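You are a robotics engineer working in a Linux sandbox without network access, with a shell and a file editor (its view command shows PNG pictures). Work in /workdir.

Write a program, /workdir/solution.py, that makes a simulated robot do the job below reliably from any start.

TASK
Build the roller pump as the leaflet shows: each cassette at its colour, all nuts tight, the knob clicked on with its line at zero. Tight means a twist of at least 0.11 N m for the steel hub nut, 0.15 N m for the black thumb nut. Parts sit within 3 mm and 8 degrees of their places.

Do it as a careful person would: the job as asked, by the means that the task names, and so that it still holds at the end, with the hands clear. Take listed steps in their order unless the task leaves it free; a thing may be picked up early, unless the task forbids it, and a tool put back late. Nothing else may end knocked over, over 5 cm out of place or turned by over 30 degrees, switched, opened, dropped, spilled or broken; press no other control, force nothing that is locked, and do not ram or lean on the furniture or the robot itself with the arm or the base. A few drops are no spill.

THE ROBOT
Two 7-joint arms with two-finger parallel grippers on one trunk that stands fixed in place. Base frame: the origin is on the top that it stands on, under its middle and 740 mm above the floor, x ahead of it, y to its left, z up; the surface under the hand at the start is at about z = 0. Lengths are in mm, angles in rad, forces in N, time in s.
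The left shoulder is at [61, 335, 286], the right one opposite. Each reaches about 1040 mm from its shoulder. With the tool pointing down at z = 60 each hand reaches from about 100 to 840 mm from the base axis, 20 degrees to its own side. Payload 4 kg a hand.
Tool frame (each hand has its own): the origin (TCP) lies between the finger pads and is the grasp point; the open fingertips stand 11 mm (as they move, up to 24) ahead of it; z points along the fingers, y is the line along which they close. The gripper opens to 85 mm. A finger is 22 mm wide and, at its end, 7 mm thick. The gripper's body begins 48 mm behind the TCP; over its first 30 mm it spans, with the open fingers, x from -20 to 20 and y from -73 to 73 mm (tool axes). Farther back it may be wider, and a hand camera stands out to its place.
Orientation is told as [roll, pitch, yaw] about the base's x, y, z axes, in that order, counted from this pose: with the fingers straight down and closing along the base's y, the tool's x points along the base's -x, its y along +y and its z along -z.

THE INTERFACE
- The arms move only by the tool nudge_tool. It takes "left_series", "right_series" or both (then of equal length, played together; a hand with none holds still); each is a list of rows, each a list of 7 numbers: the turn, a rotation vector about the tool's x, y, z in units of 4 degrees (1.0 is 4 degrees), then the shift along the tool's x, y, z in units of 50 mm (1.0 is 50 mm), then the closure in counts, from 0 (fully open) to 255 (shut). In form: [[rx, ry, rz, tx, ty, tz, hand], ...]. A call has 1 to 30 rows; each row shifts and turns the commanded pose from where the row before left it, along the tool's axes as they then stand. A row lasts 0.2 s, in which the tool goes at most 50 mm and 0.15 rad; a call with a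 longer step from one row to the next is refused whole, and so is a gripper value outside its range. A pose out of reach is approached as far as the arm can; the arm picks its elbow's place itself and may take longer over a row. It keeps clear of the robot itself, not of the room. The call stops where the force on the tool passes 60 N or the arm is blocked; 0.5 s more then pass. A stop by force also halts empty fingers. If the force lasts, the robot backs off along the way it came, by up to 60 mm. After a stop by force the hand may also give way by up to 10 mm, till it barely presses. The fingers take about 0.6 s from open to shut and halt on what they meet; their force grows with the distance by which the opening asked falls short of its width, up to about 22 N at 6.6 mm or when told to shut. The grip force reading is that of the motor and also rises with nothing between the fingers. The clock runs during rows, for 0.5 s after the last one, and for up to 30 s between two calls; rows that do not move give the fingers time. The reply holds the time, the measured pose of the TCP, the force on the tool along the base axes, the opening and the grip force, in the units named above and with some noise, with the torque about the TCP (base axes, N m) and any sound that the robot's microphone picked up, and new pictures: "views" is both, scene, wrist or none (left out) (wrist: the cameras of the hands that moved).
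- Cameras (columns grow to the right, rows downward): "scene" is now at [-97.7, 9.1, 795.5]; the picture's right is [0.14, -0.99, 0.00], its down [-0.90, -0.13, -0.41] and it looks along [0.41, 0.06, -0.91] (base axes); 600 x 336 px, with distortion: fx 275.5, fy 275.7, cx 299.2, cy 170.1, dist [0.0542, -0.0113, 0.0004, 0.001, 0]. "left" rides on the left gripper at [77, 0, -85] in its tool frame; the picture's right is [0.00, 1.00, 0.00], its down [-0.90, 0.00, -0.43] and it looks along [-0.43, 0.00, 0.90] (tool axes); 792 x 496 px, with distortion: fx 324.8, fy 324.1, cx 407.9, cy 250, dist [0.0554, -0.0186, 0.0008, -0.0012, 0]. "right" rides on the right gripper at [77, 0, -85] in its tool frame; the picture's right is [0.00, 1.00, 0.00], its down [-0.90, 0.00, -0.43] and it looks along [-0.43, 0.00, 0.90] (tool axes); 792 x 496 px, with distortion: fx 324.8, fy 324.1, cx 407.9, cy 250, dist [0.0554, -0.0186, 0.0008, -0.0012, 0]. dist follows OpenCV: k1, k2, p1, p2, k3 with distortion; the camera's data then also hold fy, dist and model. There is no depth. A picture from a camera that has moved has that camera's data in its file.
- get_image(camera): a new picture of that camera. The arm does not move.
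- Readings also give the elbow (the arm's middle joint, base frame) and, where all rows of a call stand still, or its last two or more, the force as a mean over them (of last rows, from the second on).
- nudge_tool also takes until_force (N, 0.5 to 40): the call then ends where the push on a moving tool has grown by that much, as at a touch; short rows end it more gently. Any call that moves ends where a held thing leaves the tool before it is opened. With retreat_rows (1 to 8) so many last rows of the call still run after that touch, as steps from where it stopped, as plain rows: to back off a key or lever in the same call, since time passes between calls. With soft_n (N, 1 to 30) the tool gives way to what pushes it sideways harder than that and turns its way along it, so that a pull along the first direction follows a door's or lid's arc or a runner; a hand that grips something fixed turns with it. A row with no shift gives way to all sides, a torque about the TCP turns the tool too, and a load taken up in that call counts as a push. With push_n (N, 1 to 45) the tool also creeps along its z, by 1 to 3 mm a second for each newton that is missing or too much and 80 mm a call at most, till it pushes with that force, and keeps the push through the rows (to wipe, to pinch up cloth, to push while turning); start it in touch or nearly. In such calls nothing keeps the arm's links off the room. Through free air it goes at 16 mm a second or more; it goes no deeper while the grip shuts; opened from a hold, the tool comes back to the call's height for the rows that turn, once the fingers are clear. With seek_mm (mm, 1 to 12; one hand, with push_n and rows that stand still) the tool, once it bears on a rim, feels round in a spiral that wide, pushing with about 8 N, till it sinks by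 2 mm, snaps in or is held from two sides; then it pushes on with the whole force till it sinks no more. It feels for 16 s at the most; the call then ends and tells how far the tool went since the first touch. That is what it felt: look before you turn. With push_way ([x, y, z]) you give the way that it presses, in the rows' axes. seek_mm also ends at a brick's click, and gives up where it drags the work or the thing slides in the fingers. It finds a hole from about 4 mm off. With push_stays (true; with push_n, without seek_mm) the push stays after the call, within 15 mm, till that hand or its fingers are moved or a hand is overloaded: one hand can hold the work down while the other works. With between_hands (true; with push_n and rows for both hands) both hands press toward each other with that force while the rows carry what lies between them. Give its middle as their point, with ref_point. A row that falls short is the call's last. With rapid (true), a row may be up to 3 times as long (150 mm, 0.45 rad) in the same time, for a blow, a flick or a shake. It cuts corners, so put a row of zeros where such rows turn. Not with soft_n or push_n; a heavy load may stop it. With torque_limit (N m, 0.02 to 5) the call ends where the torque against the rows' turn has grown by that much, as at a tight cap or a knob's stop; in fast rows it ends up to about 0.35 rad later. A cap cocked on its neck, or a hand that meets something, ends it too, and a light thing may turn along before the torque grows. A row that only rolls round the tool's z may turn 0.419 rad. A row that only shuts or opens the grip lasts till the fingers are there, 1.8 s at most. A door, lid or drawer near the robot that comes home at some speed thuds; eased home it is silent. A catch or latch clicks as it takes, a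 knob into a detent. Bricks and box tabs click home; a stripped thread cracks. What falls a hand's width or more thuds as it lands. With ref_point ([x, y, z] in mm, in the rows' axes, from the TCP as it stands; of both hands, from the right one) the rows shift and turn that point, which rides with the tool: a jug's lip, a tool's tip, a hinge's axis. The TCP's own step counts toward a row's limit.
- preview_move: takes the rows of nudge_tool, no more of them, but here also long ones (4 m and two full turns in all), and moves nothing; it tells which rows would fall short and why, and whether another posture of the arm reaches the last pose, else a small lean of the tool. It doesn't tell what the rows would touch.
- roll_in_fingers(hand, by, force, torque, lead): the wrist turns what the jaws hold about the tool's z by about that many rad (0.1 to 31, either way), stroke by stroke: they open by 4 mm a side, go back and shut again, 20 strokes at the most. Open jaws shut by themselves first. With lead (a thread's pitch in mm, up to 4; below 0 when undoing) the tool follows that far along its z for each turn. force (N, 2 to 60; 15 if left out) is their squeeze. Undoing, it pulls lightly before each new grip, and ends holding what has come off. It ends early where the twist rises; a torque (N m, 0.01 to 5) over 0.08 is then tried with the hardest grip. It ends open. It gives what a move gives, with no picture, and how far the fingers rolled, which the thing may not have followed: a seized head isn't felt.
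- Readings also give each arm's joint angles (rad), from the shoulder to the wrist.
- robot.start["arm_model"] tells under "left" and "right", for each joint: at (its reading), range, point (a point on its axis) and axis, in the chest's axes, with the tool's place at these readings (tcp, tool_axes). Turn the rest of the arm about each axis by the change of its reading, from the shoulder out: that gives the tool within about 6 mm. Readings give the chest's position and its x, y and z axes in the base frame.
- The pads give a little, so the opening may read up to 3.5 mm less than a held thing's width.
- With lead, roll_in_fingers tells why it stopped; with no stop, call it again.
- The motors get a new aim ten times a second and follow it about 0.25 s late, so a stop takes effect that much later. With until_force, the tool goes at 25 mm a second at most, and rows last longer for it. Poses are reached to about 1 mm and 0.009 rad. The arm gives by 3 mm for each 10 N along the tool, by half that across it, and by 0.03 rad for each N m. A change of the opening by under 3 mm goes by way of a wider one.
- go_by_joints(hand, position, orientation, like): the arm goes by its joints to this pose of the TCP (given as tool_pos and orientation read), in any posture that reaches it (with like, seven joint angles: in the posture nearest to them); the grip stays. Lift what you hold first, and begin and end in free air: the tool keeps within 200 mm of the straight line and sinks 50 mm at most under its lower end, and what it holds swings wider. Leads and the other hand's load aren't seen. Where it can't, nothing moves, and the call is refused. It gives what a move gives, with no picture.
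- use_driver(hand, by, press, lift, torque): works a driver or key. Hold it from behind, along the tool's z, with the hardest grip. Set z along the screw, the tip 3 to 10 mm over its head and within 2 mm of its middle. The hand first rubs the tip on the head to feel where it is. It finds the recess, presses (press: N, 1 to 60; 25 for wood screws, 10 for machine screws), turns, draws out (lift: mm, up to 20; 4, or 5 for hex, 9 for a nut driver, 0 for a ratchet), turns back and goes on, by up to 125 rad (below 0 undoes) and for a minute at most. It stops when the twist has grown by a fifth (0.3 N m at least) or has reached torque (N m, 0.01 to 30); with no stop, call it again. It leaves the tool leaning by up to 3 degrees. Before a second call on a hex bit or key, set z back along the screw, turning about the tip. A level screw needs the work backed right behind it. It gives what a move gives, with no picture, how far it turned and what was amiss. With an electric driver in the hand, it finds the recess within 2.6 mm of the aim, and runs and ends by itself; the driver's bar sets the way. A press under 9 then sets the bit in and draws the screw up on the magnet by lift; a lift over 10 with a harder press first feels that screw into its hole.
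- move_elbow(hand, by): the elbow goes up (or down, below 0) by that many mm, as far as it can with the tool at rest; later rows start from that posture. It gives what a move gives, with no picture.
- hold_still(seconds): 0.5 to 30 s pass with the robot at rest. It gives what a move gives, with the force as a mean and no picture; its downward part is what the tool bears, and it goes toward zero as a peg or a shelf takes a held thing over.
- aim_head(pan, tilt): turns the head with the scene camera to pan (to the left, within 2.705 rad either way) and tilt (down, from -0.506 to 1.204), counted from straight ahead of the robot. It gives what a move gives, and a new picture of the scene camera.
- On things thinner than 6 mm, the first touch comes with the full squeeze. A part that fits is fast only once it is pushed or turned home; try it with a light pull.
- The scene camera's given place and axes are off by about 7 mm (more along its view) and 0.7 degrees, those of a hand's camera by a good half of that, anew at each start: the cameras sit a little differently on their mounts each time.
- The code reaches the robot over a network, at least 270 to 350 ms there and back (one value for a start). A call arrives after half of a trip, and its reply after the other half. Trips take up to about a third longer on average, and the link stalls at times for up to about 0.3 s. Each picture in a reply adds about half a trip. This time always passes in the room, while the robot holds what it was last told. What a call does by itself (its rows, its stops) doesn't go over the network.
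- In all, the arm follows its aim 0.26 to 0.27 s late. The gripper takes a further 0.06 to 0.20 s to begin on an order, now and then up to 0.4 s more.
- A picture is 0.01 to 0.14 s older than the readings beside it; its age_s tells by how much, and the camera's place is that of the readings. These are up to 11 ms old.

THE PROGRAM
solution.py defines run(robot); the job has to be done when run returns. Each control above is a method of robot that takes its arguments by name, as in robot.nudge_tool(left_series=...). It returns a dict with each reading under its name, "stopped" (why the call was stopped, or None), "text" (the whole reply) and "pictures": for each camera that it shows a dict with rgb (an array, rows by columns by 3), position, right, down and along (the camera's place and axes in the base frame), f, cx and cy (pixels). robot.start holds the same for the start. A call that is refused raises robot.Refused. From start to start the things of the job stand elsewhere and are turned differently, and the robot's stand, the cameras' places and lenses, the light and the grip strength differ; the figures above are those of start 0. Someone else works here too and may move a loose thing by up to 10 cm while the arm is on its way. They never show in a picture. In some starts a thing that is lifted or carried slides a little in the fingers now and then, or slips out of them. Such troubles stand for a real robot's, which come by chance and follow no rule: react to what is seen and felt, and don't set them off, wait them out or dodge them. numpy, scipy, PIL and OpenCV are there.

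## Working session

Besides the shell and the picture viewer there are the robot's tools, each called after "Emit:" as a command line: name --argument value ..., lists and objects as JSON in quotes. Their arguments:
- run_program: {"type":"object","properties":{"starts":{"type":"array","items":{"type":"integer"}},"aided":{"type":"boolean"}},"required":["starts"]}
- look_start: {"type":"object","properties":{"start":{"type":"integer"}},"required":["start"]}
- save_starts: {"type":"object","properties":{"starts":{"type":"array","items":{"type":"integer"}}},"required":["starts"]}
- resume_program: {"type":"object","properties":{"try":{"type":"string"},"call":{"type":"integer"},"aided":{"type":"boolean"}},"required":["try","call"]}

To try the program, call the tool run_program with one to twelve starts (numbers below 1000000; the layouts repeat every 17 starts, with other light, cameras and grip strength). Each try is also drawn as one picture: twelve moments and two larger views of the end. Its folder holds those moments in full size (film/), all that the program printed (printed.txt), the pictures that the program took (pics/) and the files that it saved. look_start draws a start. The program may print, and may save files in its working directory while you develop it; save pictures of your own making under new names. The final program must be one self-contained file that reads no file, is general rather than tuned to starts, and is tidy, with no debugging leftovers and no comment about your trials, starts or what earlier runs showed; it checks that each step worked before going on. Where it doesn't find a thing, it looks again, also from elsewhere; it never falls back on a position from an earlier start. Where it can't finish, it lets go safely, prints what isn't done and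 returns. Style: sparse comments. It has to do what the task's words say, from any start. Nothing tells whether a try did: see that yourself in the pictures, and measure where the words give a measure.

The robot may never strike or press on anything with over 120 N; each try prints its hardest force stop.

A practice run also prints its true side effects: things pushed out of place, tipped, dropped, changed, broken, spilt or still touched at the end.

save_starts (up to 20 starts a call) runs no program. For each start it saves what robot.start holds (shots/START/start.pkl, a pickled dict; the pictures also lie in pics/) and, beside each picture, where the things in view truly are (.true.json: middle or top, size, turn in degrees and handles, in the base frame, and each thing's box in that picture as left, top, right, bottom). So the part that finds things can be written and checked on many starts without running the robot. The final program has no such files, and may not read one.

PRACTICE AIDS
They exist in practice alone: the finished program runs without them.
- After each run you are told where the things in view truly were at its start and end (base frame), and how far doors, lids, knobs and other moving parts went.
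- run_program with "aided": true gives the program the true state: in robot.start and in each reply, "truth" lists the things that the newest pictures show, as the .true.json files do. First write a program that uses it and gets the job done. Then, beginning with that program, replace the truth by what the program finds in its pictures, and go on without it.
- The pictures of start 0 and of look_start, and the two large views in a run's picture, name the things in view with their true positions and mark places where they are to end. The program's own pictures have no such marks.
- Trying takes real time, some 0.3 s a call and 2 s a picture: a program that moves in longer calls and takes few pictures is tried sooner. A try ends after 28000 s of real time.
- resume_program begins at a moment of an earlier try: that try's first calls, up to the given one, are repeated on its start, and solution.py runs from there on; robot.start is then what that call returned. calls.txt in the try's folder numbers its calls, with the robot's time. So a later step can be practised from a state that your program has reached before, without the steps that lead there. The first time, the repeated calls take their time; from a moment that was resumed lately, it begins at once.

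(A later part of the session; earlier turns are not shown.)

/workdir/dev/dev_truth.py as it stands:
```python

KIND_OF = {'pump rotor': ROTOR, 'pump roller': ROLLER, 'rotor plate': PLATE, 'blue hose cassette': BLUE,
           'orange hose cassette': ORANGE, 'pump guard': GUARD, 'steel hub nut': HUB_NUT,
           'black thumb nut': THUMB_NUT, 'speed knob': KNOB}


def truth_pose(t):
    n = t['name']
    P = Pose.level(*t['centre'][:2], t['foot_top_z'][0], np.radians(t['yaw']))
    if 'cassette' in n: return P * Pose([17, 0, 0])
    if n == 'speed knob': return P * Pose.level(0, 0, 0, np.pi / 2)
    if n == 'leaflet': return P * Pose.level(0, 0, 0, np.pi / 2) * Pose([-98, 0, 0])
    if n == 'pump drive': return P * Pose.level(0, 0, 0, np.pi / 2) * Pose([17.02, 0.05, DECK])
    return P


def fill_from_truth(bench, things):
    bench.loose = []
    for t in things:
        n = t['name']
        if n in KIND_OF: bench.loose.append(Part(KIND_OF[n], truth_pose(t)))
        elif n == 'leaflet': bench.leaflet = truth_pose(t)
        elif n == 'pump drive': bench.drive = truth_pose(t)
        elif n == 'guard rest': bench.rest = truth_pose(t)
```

View /tmp/a.png

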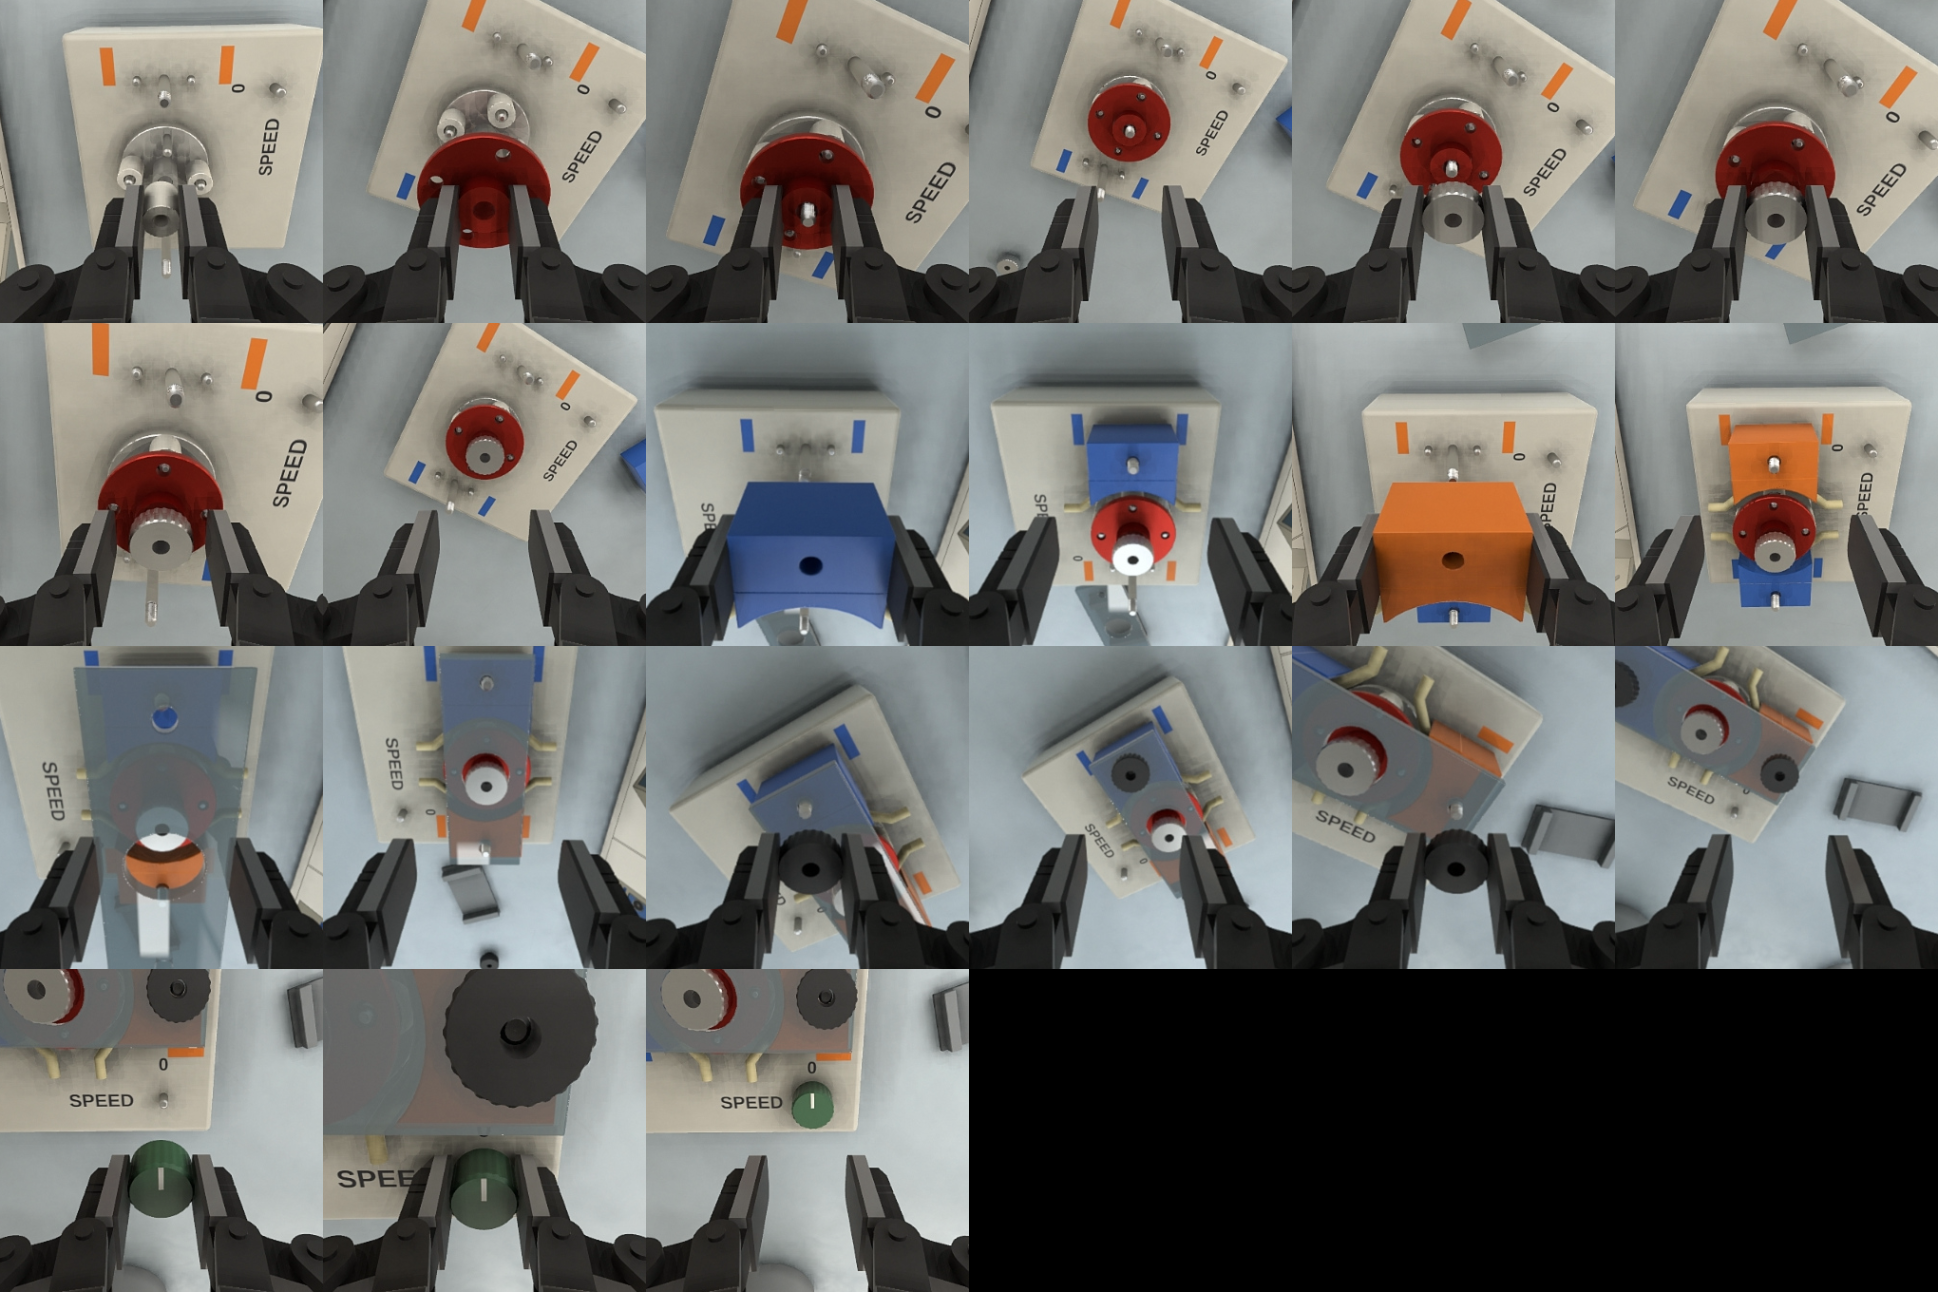

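```bash
cd /workdir/dev && ls -la && cat build.sh && cat p0_head.py p1_vision.py
```

```text
total 236
drwxr-xr-x 2 agent agent  4096 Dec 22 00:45 .
drwxr-xr-x 7 agent agent  4096 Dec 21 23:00 ..
-rwxr-xr-x 1 agent agent   254 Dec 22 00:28 build.sh
-rw-r--r-- 1 agent agent   293 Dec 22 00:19 cal006.pkl
-rw-r--r-- 1 agent agent  2483 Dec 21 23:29 cal1.py
-rw-r--r-- 1 agent agent   628 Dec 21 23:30 cal2.py
-rw-r--r-- 1 agent agent  3936 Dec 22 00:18 calcache.pkl
-rw-r--r-- 1 agent agent  1685 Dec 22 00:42 data.py
-rw-r--r-- 1 agent agent  3654 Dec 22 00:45 dev_tail.py
-rw-r--r-- 1 agent agent  1047 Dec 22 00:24 dev_truth.py
-rw-r--r-- 1 agent agent  1727 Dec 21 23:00 ex1.py
-rw-r--r-- 1 agent agent  2277 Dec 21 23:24 ex2.py
-rw-r--r-- 1 agent agent   863 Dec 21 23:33 ex3.py
-rw-r--r-- 1 agent agent  2534 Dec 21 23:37 ex4.py
-rw-r--r-- 1 agent agent  1284 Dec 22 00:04 ex5.py
-rw-r--r-- 1 agent agent 39943 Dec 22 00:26 layouts.pkl
-rw-r--r-- 1 agent agent  2617 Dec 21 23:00 lib0.py
-rw-r--r-- 1 agent agent  4041 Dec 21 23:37 lib1.py
-rw-r--r-- 1 agent agent   897 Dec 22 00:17 m1.py
-rw-r--r-- 1 agent agent   329 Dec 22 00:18 m2.py
-rw-r--r-- 1 agent agent   439 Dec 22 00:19 m3.py
-rw-r--r-- 1 agent agent  2224 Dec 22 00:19 m4.py
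-rw-r--r-- 1 agent agent  1711 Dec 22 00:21 m5.py
-rw-r--r-- 1 agent agent   843 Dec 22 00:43 m6.py
-rw-r--r-- 1 agent agent  1867 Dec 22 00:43 m7.py
-rw-r--r-- 1 agent agent   548 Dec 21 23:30 meas1.py
-rw-r--r-- 1 agent agent   281 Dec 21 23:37 meas2.py
-rw-r--r-- 1 agent agent  2509 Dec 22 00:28 mock.py
-rw-r--r-- 1 agent agent   550 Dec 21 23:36 mont.py
-rw-r--r-- 1 agent agent  2381 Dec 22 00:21 p0_head.py
-rw-r--r-- 1 agent agent  9909 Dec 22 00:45 p1_vision.py
-rw-r--r-- 1 agent agent  7140 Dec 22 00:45 p2_parts.py
-rw-r--r-- 1 agent agent  6431 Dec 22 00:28 p3_arm.py
-rw-r--r-- 1 agent agent  7602 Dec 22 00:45 p5_plan.py
-rw-r--r-- 1 agent agent  9755 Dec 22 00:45 p6_job.py
-rw-r--r-- 1 agent agent  1266 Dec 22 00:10 t_geo.py
-rw-r--r-- 1 agent agent  2633 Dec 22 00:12 t_geo2.py
-rw-r--r-- 1 agent agent  1391 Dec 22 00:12 t_geo3.py
-rw-r--r-- 1 agent agent  1564 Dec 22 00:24 t_plan.py
-rw-r--r-- 1 agent agent  2474 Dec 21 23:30 vis0.py
-rw-r--r-- 1 agent agent   877 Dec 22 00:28 x1.py
-rw-r--r-- 1 agent agent   291 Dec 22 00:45 x2.py
#!/bin/bash
# build.sh experiment.py  -> dev solution
cd /workdir/dev
cat $(ls p[0-9]_*.py) dev_truth.py dev_tail.py $1 > ../solution.py
python -m pyflakes ../solution.py 2>/dev/null; python -c "import ast;ast.parse(open('/workdir/solution.py').read())"
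"""Builds the roller pump in the order of its leaflet."""
import cv2
import numpy as np
from scipy.spatial.transform import Rotation

TAU = 2 * np.pi
UP = np.array([0.0, 0.0, 1.0])
FLIP = np.diag([-1.0, 1.0, -1.0])
WRIST = 310.0
CAM_AT = np.array([77.0, 0.0, -85.0])
CAM_TILT = np.radians(25.5)
CAM_AXES = np.array([[0, 1, 0], [-np.cos(CAM_TILT), 0, -np.sin(CAM_TILT)],
                     [-np.sin(CAM_TILT), 0, np.cos(CAM_TILT)]]).T


# ---------------------------------------------------------------- geometry

def norm(v):
    return float(np.linalg.norm(v))


def turn(vector):
    return Rotation.from_rotvec(vector).as_matrix()


def turn_of(matrix):
    return Rotation.from_matrix(matrix).as_rotvec()


def about_z(angle):
    c, s = np.cos(angle), np.sin(angle)
    return np.array([[c, -s, 0], [s, c, 0], [0, 0, 1.0]])


def wrap(angle, period=TAU):
    return (angle + period / 2) % period - period / 2


def attitude(yaw, lean=(0.0, 0.0)):
    """Tool axes: fingers down, turned by yaw, then leant about a level axis."""
    return turn([lean[0], lean[1], 0]) @ about_z(yaw) @ FLIP


def yaw_and_lean(axes):
    pivot = np.cross(-UP, axes[:, 2])
    lean = pivot * np.arctan2(norm(pivot), -axes[2, 2]) / max(norm(pivot), 1e-9)
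    level = turn(-lean) @ axes @ FLIP
    return np.arctan2(level[1, 0], level[0, 0]), lean[:2]


def tip_reach(width):
    """How far the fingertips stand ahead of the TCP at this opening."""
    return 11.2 + 0.925 * (np.sqrt(57.15 ** 2 - (width / 2 - 4.9) ** 2) - 43.0)


class Pose:
    def __init__(self, pos, axes=None):
        self.pos = np.array(pos, float)
        self.axes = np.eye(3) if axes is None else axes

    @classmethod
    def level(cls, x, y, z, yaw):
        return cls([x, y, z], about_z(yaw))

    @property
    def yaw(self):
        return np.arctan2(self.axes[1, 0], self.axes[0, 0])

    def __mul__(self, other):
        return Pose(self.out(other.pos), self.axes @ other.axes)

    def inverse(self):
        return Pose(-self.axes.T @ self.pos, self.axes.T)

    def out(self, points):
        return np.asarray(points, float) @ self.axes.T + self.pos

    def into(self, points):
        return (np.asarray(points, float) - self.pos) @ self.axes

    def raised(self, by):
        return Pose(self.pos + by * UP, self.axes)

    def backed(self, by):
        return Pose(self.out([0, 0, -by]), self.axes)


# ---------------------------------------------------------------- pictures

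def tool_pose(reply, hand):
    angles = reply[hand + '_orientation']
    return Pose(reply[hand + '_tool_pos'], Rotation.from_euler('xyz', angles).as_matrix() @ FLIP)


class Camera:
    """A hand camera: its error on the mount, and the bias of its reported axes."""

    def __init__(self):
        self.error = np.zeros(6)
        self.biases = []

    def mount(self, error=None):
        error = self.error if error is None else error
        return Pose(CAM_AT + error[:3], CAM_AXES @ turn(error[3:]))


class View:
    def __init__(self, reply, hand, camera):
        pic = reply['pictures'][hand]
        self.camera, self.width = camera, reply[hand + '_width']
        self.rgb = pic['rgb'].astype(np.float32)
        self.lens = np.array([[pic['f'], 0, pic['cx']], [0, pic['fy'], pic['cy']], [0, 0, 1.0]])
        self.dist = np.array(pic['dist'], float)
        self.read = tool_pose(reply, hand)
        told = np.array([pic['right'], pic['down'], pic['along']]).T
        self.told = Rotation.from_matrix(told @ CAM_AXES.T).as_matrix()
        if len(camera.biases) < 8:
            camera.biases.append(turn_of(self.read.axes @ self.told.T))
        self.clear = self.beside_gripper()

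    @property
    def tool(self):
        # The camera's reported axes are finer than the tool's orientation reading.
        return Pose(self.read.pos, turn(np.mean(self.camera.biases, 0)) @ self.told)

    @property
    def eye(self):
        return self.tool * self.camera.mount()

    def pixels(self, q):
        depth = np.maximum(q[..., 2], 1e-3)
        x, y = np.clip(q[..., 0] / depth, -1.6, 1.6), np.clip(q[..., 1] / depth, -1.2, 1.2)
        k1, k2, p1, p2, k3 = self.dist
        r2 = x * x + y * y
        k = 1 + r2 * (k1 + r2 * (k2 + r2 * k3))
        u = x * k + 2 * p1 * x * y + p2 * (r2 + 2 * x * x)
        v = y * k + p1 * (r2 + 2 * y * y) + 2 * p2 * x * y
        return np.stack([u, v], -1) * self.lens.diagonal()[:2] + self.lens[:2, 2]

    def project(self, points):
        return self.pixels(self.eye.into(points))

    def on_level(self, uv, z):
        flat = cv2.undistortPoints(np.array(uv, float).reshape(-1, 1, 2), self.lens, self.dist)[:, 0]
        eye = self.eye
        rays = np.c_[flat, np.ones(len(flat))] @ eye.axes.T
        return eye.pos + rays * ((z - eye.pos[2]) / np.minimum(rays[:, 2], -1e-3))[:, None]

    def sample(self, uv, image=None):
        image = self.rgb if image is None else image
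        grid = np.atleast_3d(uv.reshape(-1, 1, 2) if uv.ndim < 3 else uv).astype(np.float32)
        found = cv2.remap(image, grid, None, cv2.INTER_LINEAR)
        return found.reshape(uv.shape[:-1] + image.shape[2:])

    def cover(self, mask, uv):
        hull = cv2.convexHull(np.round(uv).astype(np.int32))
        cv2.fillConvexPoly(mask, hull, 0)

    def beside_gripper(self):
        """1 where the picture shows the room, 0 on the gripper and at the border."""
        mask = np.zeros(self.rgb.shape[:2], np.float32)
        mask[2:-2, 2:-2] = 1
        mount = self.camera.mount()
        for box in gripper_boxes(self.width)[:9]:
            self.cover(mask, self.pixels(mount.into(box[:3] + CORNERS * box[3:6])))
        return mask


CORNERS = np.array([[x, y, z] for x in (-1, 1) for y in (-1, 1) for z in (-1, 1)], float)


def gripper_boxes(width):
    """Middle, half size and padding, in the tool frame, of pads, links, body, wrist and camera."""
    h, tip = width / 2, tip_reach(width)
    fingers = [[0, h + 3.5, tip - 19, 11, 3.8, 19, 0], [0, h + 9, tip - 33, 8, 6, 17, 0],
               [0, h + 15, tip - 48, 19, 14, 12, 1], [0, 0.4 * h + 33, tip - 68, 19, 0.1 * h + 20, 17, 1]]
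    rest = [[0, 0, -95, 30, 42, 30, 2], [0, 0, -225, 0, 0, 85, 49], [0, 0, -WRIST, 0, 0, 0, 66],
            [70, 0, -100, 30, 24, 26, 5]]
    return np.array([np.multiply(f, [1, s, 1, 1, 1, 1, 1]) for f in fingers for s in (-1, 1)] + rest)


def hidden(eye, points, boxes):
    """Which points lie in or behind one of the boxes, each a pose and a half size."""
    behind = np.zeros(len(points), bool)
    for pose, half in boxes:
        start = pose.into(eye)
        rays = pose.into(points) - start + 1e-9
        one, two = (-np.array(half) - start) / rays, (half - start) / rays
        enter, leave = np.minimum(one, two).max(1), np.maximum(one, two).min(1)
        behind |= (enter < leave) & (leave > 0) & (enter < 1)
    return behind


# An outline is a table with a row for each sample of an edge: point, outward normal,
# tangent, and the change of colour expected along the normal (zero for any).
ANY = np.zeros(3)
LIGHTER = np.ones(3) / np.sqrt(3)


def edge_rows(points, normals, tangents, change):
    return np.hstack([points, *(np.broadcast_to(v, points.shape) for v in (normals, tangents, change))])


def circle(x, y, z, radius, change=ANY, span=(0, TAU), gap=1.5):
    count = max(12, int(radius * (span[1] - span[0]) / gap))
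    a = span[0] + (np.arange(count) + 0.5) / count * (span[1] - span[0])
    out = np.c_[np.cos(a), np.sin(a), 0 * a]
    return edge_rows([x, y, z] + radius * out, out, np.cross(UP, out), change)


def line(a, b, change=ANY, gap=1.5):
    """The outward side is on the right, seen from above."""
    a, b = np.array(a, float), np.array(b, float)
    along = (b - a) / norm(b - a)
    t = np.linspace(1.2, norm(b - a) - 1.2, max(2, int(norm(b - a) / gap)))
    return edge_rows(a + t[:, None] * along, np.cross(along, UP), along, change)


def rectangle(x, y, z, half_x, half_y, change=ANY, gap=1.5):
    c = [(x + i * half_x, y + j * half_y, z) for i, j in ((-1, -1), (1, -1), (1, 1), (-1, 1))]
    return np.vstack([line(c[k], c[(k + 1) % 4], change, gap) for k in range(4)])


def flanks(x, y, low, high, radius, eye, change=ANY, gap=1.5):
    """The two sides of an upright cylinder as they show from eye."""
    to_eye = np.array([eye[0] - x, eye[1] - y, 0])
    away = max(norm(to_eye), radius + 0.1)
    z = np.arange(low, high, gap)[:, None] * UP
    sides = [about_z(s * np.arccos(radius / away)) @ to_eye / away for s in (-1, 1)]
    return np.vstack([edge_rows([x, y, 0] + radius * out + z, out, UP, change) for out in sides])


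def edge_pixels(view, pose, outline):
    """Pixels and pixel normals of an outline whose pose is given in the camera's frame."""
    q = pose.out(outline[:, :3])
    uv = view.pixels(q)
    along = view.pixels(q + 0.2 * outline[:, 6:9] @ pose.axes.T) - uv
    out = view.pixels(q + 0.2 * outline[:, 3:6] @ pose.axes.T) - uv
    normal = along[:, ::-1] * [1, -1] / np.maximum(np.linalg.norm(along, axis=1, keepdims=True), 1e-9)
    return uv, normal * np.where((normal * out).sum(1, keepdims=True) < 0, -1, 1)


def edge_strength(view, uv, normal, change, offsets):
    """Relative step of colour across each edge sample, at these offsets in pixels."""
    along = normal[:, ::-1] * [1, -1]
    spots = uv[:, None] + normal[:, None] * offsets[None, :, None]
    inner, outer = (sum(view.sample(spots + (s * normal + t * along)[:, None]) for t in (-0.7, 0.7)) / 2
                    for s in (-0.9, 0.9))
    step = (outer - inner) / ((outer + inner).mean(-1, keepdims=True) / 2 + 25)
    signed = np.maximum((step * change[:, None]).sum(-1), 0)
    return np.where(change.any(1)[:, None], signed, np.linalg.norm(step, axis=-1))


def find_edges(view, uv, normal, change, reach):
    """Offset in pixels to the best edge near each sample, and its weight."""
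    offsets = np.arange(-reach - 0.5, reach + 0.75, 0.5)
    strength = cv2.GaussianBlur(edge_strength(view, uv, normal, change, offsets), (5, 1), 1.0)
    left, mid, right = strength[:, :-2], strength[:, 1:-1], strength[:, 2:]
    peaks = np.where((mid >= left) & (mid > right), mid, 0)
    best = (peaks * np.exp(-0.5 * (offsets[1:-1] / reach) ** 2)).argmax(1)
    l, m, r, height = (a[np.arange(len(uv)), best] for a in (left, mid, right, peaks))
    offset = offsets[best + 1] + 0.25 * np.clip((r - l) / np.maximum(2 * m - l - r, 1e-6), -1, 1)
    return offset, np.clip((height - 0.02) / 0.10, 0, 1)


def fit_outline(views, outline_from, pose_in, start, spread, reaches):
    """Fits parameters so that an outline lies on the edges in the views.

    pose_in(x, view) is the outline's pose in the camera's frame; spread says how far
    each parameter is likely to be from its start. Returns them and the share of the
    outline in view that lies on an edge.
    """
    start, spread = np.array(start, float), np.array(spread, float)
    x, share = start.copy(), 0.0
    for reach in reaches:
        rows, misses, weights = [], [], []
        for view in views:
            pose = pose_in(x, view)
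            outline = outline_from(pose.inverse().pos)
            outline = outline[view.sample(view.pixels(pose.out(outline[:, :3])), view.clear) > 0.99]
            if len(outline) < 4:
                continue
            uv, normal = edge_pixels(view, pose, outline)
            offset, weight = find_edges(view, uv, normal, outline[:, 9:], reach)
            moved = [view.pixels(pose_in(x + d, view).out(outline[:, :3])) for d in np.diag(spread * 1e-3)]
            rows.append(np.stack([((m - uv) * normal).sum(1) * 1e3 for m in moved], 1))
            misses.append(offset)
            weights.append(weight)
        if not rows:
            return x, 0.0
        jac, miss, weight = np.vstack(rows), np.concatenate(misses), np.concatenate(weights)
        step = np.zeros(len(x))
        for scale in np.geomspace(reach, max(0.35, reach / 6), 6):
            w = weight / (1 + ((miss - jac @ step) / scale) ** 2) ** 2
            step = np.linalg.solve(jac.T @ (jac * w[:, None]) + np.eye(len(x)),
                                   jac.T @ (w * miss) - (x - start) / spread)
        x = x + step * spread
        share = float(np.mean((np.abs(miss - jac @ step) < 0.9) * np.minimum(1, 2 * weight)))
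    return x, share
```

```bash
cd /workdir/dev && cat p2_parts.py p3_arm.py
```

```text
# ---------------------------------------------------------------- parts
# A part's origin is the middle of its underside; a cassette's lies under its stud hole.
# The drive's origin is on its deck at the centre shaft, with x toward the dial's zero.

DECK = 60.2
PIN_RADIUS = 21.2
STUD_Y = 54.0
POST_TOP = 48.6
KNOB_AT = (-66.0, -48.0)
MARKS = [(x, y) for x in (-36.37, 32.63) for y in (61.6, -61.6)]
QUARTERS = [(1, 0), (0, 1), (-1, 0), (0, -1)]


def steps(low, high, gap):
    return np.linspace(low, high, int(np.ceil((high - low) / gap)) + 1)


def column(x, y, radius, low, high, gap=6.0):
    rings = [(z, radius) for z in steps(low, high, gap)] + [(high, r) for r in np.arange(radius - gap, 0, -gap)]
    return np.vstack([circle(x, y, z, r, gap=gap)[:, :3] for z, r in rings])


def block(xs, ys, zs, gap=6.0):
    grid = np.stack(np.meshgrid(*(steps(*span, gap) for span in (xs, ys, zs)), indexing='ij'), -1)
    shell = np.ones(grid.shape[:3], bool)
    shell[1:-1, 1:-1, 1:-1] = False
    return grid[shell]


def facing(outline, eye):
    return outline[((eye - outline[:, :3]) * outline[:, 3:6]).sum(1) > 0]


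def rotor_outline(eye):
    pins = [flanks(PIN_RADIUS * x, PIN_RADIUS * y, 11, 29, 2.42, eye, gap=1.0) for x, y in QUARTERS]
    return np.vstack([circle(0, 0, 8, 28.05, gap=2.5), circle(0, 0, 27.5, 7.5, gap=0.8),
                      circle(0, 0, 27.5, 4.3, LIGHTER, gap=0.7), *pins])


def roller_outline(eye):
    return np.vstack([circle(0, 0, 17.8, 7.4, gap=0.6), circle(0, 0, 17.2, 2.8, LIGHTER, gap=0.8),
                      flanks(0, 0, 8, 16, 7.4, eye)])


def plate_outline(eye):
    holes = [circle(PIN_RADIUS * x, PIN_RADIUS * y, 4.0, 2.9, gap=0.7) for x, y in QUARTERS]
    return np.vstack([circle(0, 0, 4, 28.05), circle(0, 0, 13.8, 11.05), circle(0, 0, 13.9, 4.35, gap=1.0), *holes])


def nut_outline(eye):
    return np.vstack([circle(0, 0, 13.7, 11.95, gap=0.8), circle(0, 0, 14, 3.2, LIGHTER, gap=0.6)])


def knob_outline(eye):
    return np.vstack([circle(0, 0, 17.7, 12, gap=0.9), rectangle(6.5, 0, 18, 5.2, 1.0, -LIGHTER, gap=0.5)])


def cassette_outline(eye):
    corners = [(-28.5, -26), (12, -26), (12, 26), (-28.5, 26)]
    top, foot = (np.vstack([line((*a, z), (*b, z)) for a, b in zip(corners, corners[1:])]) for z in (36, 0))
    return np.vstack([top, facing(foot, eye), circle(-54, 0, 36, 35.5, span=(-0.72, 0.72)),
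                      circle(0, 0, 36, 3.7, LIGHTER, gap=0.6)])


def guard_outline(eye):
    """Of a clear sheet, the edges that bound it in the picture."""
    def rim(z):
        holes = [circle(x, 0, z, r) * [1, 1, 1, -1, -1, -1, 1, 1, 1, 1, 1, 1] for x, r in
                 ((0, 15), (-STUD_Y, 4), (STUD_Y, 4))]
        return np.vstack([rectangle(0, 0, z, 68, 25), *holes])
    top, foot = rim(6), rim(0)
    near = ((eye - top[:, :3]) * top[:, 3:6]).sum(1) > 0
    return np.vstack([top[~near], foot[near]])


MARK_OUTLINE = np.vstack([rectangle(x, y, 0, 3.6, 10.7, [1, 0, 0] if y > 0 else [0, 0, 1], 1.0) for x, y in MARKS])


class Grip:
    """Jaws across width at x, their tips this high over the part's underside, at these turns."""

    def __init__(self, width, tips, turns=np.radians(np.arange(0, 360, 15)), x=0.0):
        self.width, self.tips, self.turns, self.x = width, tips, turns, x

    def tool(self, turned, lean=0.0):
        """The tool's pose in the part's frame."""
        axes = attitude(turned) @ turn([0, lean, 0])
        height = self.tips + 7 * np.cos(lean) + 11 * abs(np.sin(lean))
        return Pose([self.x, 0, height], axes).backed(tip_reach(self.width) - 7)


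class Kind:
    """period: the turn after which it looks the same, 0 for a round part."""

    def __init__(self, name, outline, body, period, grips, rest=0.0):
        self.name, self.outline, self.body, self.period = name, outline, body, period
        self.grips, self.rest = grips, rest
        self.height = body[:, 2].max()
        self.radius = np.linalg.norm(body[:, :2], axis=1).max()
        self.top = outline(1e4 * UP)[::6, :3]


ENDS = (0, np.pi)
NUT_BODY = column(0, 0, 12.3, 0, 14)
CASSETTE_BODY = np.vstack([block((-28.5, 12), (-26, 26), (0, 36)), block((-39, -28), (26, 46), (14, 22)),
                           block((-39, -28), (-46, -26), (14, 22))])
CASSETTE_GRIPS = [Grip(52, 14, ENDS, -3), Grip(32, 23, (np.pi / 2, -np.pi / 2), -4)]
ROTOR = Kind('rotor', rotor_outline,
             np.vstack([column(0, 0, 28, 0, 8), column(0, 0, 7.5, 8, 27.5),
                        *(column(PIN_RADIUS * x, PIN_RADIUS * y, 2.5, 8, 32) for x, y in QUARTERS)]),
             TAU / 4, [Grip(56, 1.5, np.radians([a + d for a in (45, 135, 225, 315) for d in (-15, 0, 15)]))])
ROLLER = Kind('roller', roller_outline, column(0, 0, 7.4, 0, 18), 0, [Grip(14.7, 5)])
PLATE = Kind('plate', plate_outline, np.vstack([column(0, 0, 28, 0, 4), column(0, 0, 11, 4, 14)]),
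             TAU / 4, [Grip(22, 6.8)])
HUB_NUT = Kind('hub nut', nut_outline, NUT_BODY, 0, [Grip(24, 3)])
THUMB_NUT = Kind('thumb nut', nut_outline, NUT_BODY, 0, [Grip(24, 3)])
BLUE = Kind('blue cassette', cassette_outline, CASSETTE_BODY, TAU, CASSETTE_GRIPS)
ORANGE = Kind('orange cassette', cassette_outline, CASSETTE_BODY, TAU, CASSETTE_GRIPS)
GUARD = Kind('guard', guard_outline, block((-68, 68), (-25, 25), (0, 6)), np.pi, [Grip(50, -2, ENDS)], rest=13)
KNOB = Kind('knob', knob_outline, column(0, 0, 13, 0, 18), TAU, [Grip(26, 4)])

DRIVE_BODY = np.vstack([block((-92, 58), (-80, 80), (-DECK, 0), 8), column(0, 0, 4, 0, POST_TOP),
                        column(0, STUD_Y, 3, 0, POST_TOP), column(0, -STUD_Y, 3, 0, POST_TOP),
                        column(*KNOB_AT, 3, 0, 14)])
REST_BODY = block((-42, 42), (-22, 22), (0, 13))
TRUNK_BODY = np.vstack([column(0, 0, 52, 0, 45, 10), block((-100, 82), (-26, 26), (85, 124), 10),
                        block((-80, 15), (-24, 24), (45, 700), 16)])


def leaflet_body():
    """A board that leans back on a prop; the origin is the middle of its foot."""
    body = block((0, 196), (-211, 211), (0, 268), 12)
    body[:, 0] += (1 - body[:, 0] / 196) * body[:, 2] * np.tan(np.pi / 6)
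    return body


LEAFLET_BODY = leaflet_body()


class Part:
    def __init__(self, kind, pose):
        self.kind, self.pose = kind, pose


class Seat:
    """Where a part goes on the drive, and how far over that it first meets its post."""

    def __init__(self, kind, x, y, z, yaw, entry, torque=None):
        self.kind, self.pose, self.entry, self.torque = kind, Pose.level(x, y, z, yaw), entry, torque
        self.filled = False


def leaflet_steps():
    return [[Seat(ROTOR, 0, 0, 0.6, 0, POST_TOP - 0.6)],
            [Seat(ROLLER, PIN_RADIUS * x, PIN_RADIUS * y, 9.4, 0, 23.4) for x, y in QUARTERS],
            [Seat(PLATE, 0, 0, 28.2, 0, POST_TOP - 28.2)],
            [Seat(HUB_NUT, 0, 0, 42.2, 0, POST_TOP - 42.2, torque=0.17)],
            [Seat(BLUE, 0, STUD_Y, 0, np.pi / 2, POST_TOP), Seat(ORANGE, 0, -STUD_Y, 0, -np.pi / 2, POST_TOP)],
            [Seat(GUARD, 0, 0, 36, np.pi / 2, 19)],
            [Seat(THUMB_NUT, 0, y, 42, 0, POST_TOP - 42, torque=0.22) for y in (STUD_Y, -STUD_Y)],
            [Seat(KNOB, *KNOB_AT, 1, 0, 13)]]


# ---------------------------------------------------------------- arms

class Trouble(Exception):
    """A step did not work."""


def clearance(tool, width, points, load=0.0):
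    """Least gap between the hand, with a load of that radius, and the points or the table."""
    boxes = gripper_boxes(width)
    if load:
        boxes = np.vstack([boxes, [0, 0, 20, 0.7 * load, 0.7 * load, 14, 0.3 * load]])
    lows = tool.out(boxes[:, :3])[:, 2] - boxes[:, 3:6] @ np.abs(tool.axes[2]) - boxes[:, 6]
    near = tool.into(points[points[:, 2] > lows.min() - (25 if load else 0.3)])
    near = near[(np.abs(near - [0, 0, -160]) < [140, 110, 250]).all(1)]
    gaps = np.linalg.norm(np.maximum(np.abs(near[:, None] - boxes[:, :3]) - boxes[:, 3:6], 0), axis=2) - boxes[:, 6]
    return min(gaps.min(initial=40.0), lows[4:12].min())


class Arm:
    def __init__(self, robot, name):
        self.robot, self.name = robot, name
        self.side = 1 if name == 'left' else -1
        start = robot.start
        self.shoulder = np.add(start['chest position'], [*start['arm_model'][name]['point'][0][:2], 0])
        self.camera = Camera()
        self.closure = 0
        self.note(start)
        self.parking = self.at(0, 470, 400, 150)
        self.column = np.vstack([column(*self.shoulder[:2], 47, 0, 210, 10), column(*self.shoulder[:2], 62, 220, 345, 14)])
        chain = [self.shoulder, self.shoulder + [105, 0, 408], self.parking.backed(WRIST).pos, self.parking.pos]
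        spine = np.vstack([np.linspace(a, b, 16) for a, b in zip(chain, chain[1:])])
        self.parked_links = (spine[:, None] + 36 * CORNERS).reshape(-1, 3)

    def note(self, reply):
        self.reply = reply
        self.pose = tool_pose(reply, self.name)
        self.width = reply[self.name + '_width']
        self.force = np.array(reply.get(self.name + '_mean force', reply[self.name + '_force']))
        self.joints = reply[self.name + '_joint angles']
        return reply

    def azimuth(self, pose):
        x, y, _ = pose.backed(WRIST).pos - self.shoulder
        return np.arctan2(y, x)

    def twist(self, pose):
        """The wrist's roll at a pose: pi is the middle of its range, 0 and two pi its ends."""
        return (self.azimuth(pose) - yaw_and_lean(pose.axes)[0]) % TAU

    def spare_reach(self, pose):
        distance = norm(pose.backed(WRIST).pos - self.shoulder)
        return min(distance - 250, 718 - distance)

    def at(self, azimuth, radius, z, twist):
        """An upright pose round the arm's own base; angles in degrees."""
        x, y, _ = self.shoulder + about_z(np.radians(azimuth)) @ [radius, 0, 0]
        return Pose([x, y, z], attitude(np.radians(azimuth - twist)))

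    def track(self, stops, step=45.0, start=None):
        """Poses a row apart along straight legs, with the wrist kept off its ends."""
        here = start or self.pose
        twist = self.twist(here)
        if start is None:
            felt = np.pi + self.side * self.joints[6]
            twist = felt + wrap(twist - felt)
        poses = []
        for stop in stops:
            goal = self.twist(stop)
            if norm(turn_of(here.axes.T @ stop.axes)) < 0.2 and norm(stop.pos - here.pos) < 150:
                goal = twist + wrap(goal - twist)
            leans = [yaw_and_lean(p.axes)[1] for p in (here, stop)]

            def between(t):
                pose = Pose(here.pos + t * (stop.pos - here.pos), attitude(0, leans[0] + t * (leans[1] - leans[0])))
                return Pose(pose.pos, pose.axes @ about_z(twist + t * (goal - twist) - self.azimuth(pose)))

            count = max(1, int(np.ceil(norm(stop.pos - here.pos) / step)))
            while True:
                leg = [between(t) for t in np.linspace(0, 1, count + 1)]
                worst = max(norm(turn_of(a.axes.T @ b.axes)) for a, b in zip(leg, leg[1:]))
                if worst <= 0.145 * max(1.0, step / 45) or count > 150:
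                    break
                count = int(count * worst / (0.14 * max(1.0, step / 45))) + 1
            poses += leg[1:]
            here, twist = stop, goal
        return poses

    def rows(self, poses):
        return [[*(turn_of(a.axes.T @ b.axes) / np.radians(4)).tolist(), *(a.into(b.pos) / 50).tolist(), self.closure]
                for a, b in zip([self.pose] + poses, poses)]

    def still(self, count=1):
        return [[0.0] * 6 + [self.closure]] * count

    def play(self, rows, **options):
        for first in range(0, len(rows), 30):
            reply = self.note(self.robot.nudge_tool(**{self.name + '_series': rows[first:first + 30]}, **options))
            if reply['stopped']:
                break
        return reply['stopped']

    def can_follow(self, stops):
        rows = self.rows(self.track(stops, step=120))
        try:
            answer = self.robot.preview_move(**{self.name + '_series': rows[:30]})
        except self.robot.Refused:
            return False
        return 'fall short' not in answer['text']

    def move(self, *stops, step=45.0):
        stopped = self.play(self.rows(self.track(stops, step)))
        if stopped:
            raise Trouble(f'the {self.name} hand was stopped: {stopped}')
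        if norm(self.pose.pos - stops[-1].pos) > 12:
            raise Trouble(f'the {self.name} hand fell short of its aim')

    def feel(self, goal, force, step=4.0):
        """Goes toward goal and tells whether it touched something."""
        return bool(self.play(self.rows(self.track([goal], step)), until_force=force))

    def settle(self, goal, within=0.5, tries=4):
        for _ in range(tries):
            miss = self.pose.into(goal.pos)
            if norm(miss * [1, 1, 0.4]) < within and norm(turn_of(self.pose.axes.T @ goal.axes)) < 0.008:
                break
            self.move(goal)

    def aim_jaws(self, width):
        self.closure = float(np.clip(round((85 - width) * 3), 0, 255))

    def jaws(self, width):
        self.aim_jaws(width)
        self.play(self.still())

    def lift_elbow(self):
        """Brings an elbow that has swung out back over the line from shoulder to wrist."""
        offset = np.subtract(self.reply[self.name + '_elbow'], self.shoulder)
        if abs((about_z(-self.azimuth(self.pose)) @ offset)[1]) > 110:
            self.note(self.robot.move_elbow(hand=self.name, by=100))

    def look(self):
        self.play(self.still(), views='wrist')
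        return View(self.reply, self.name, self.camera)
```

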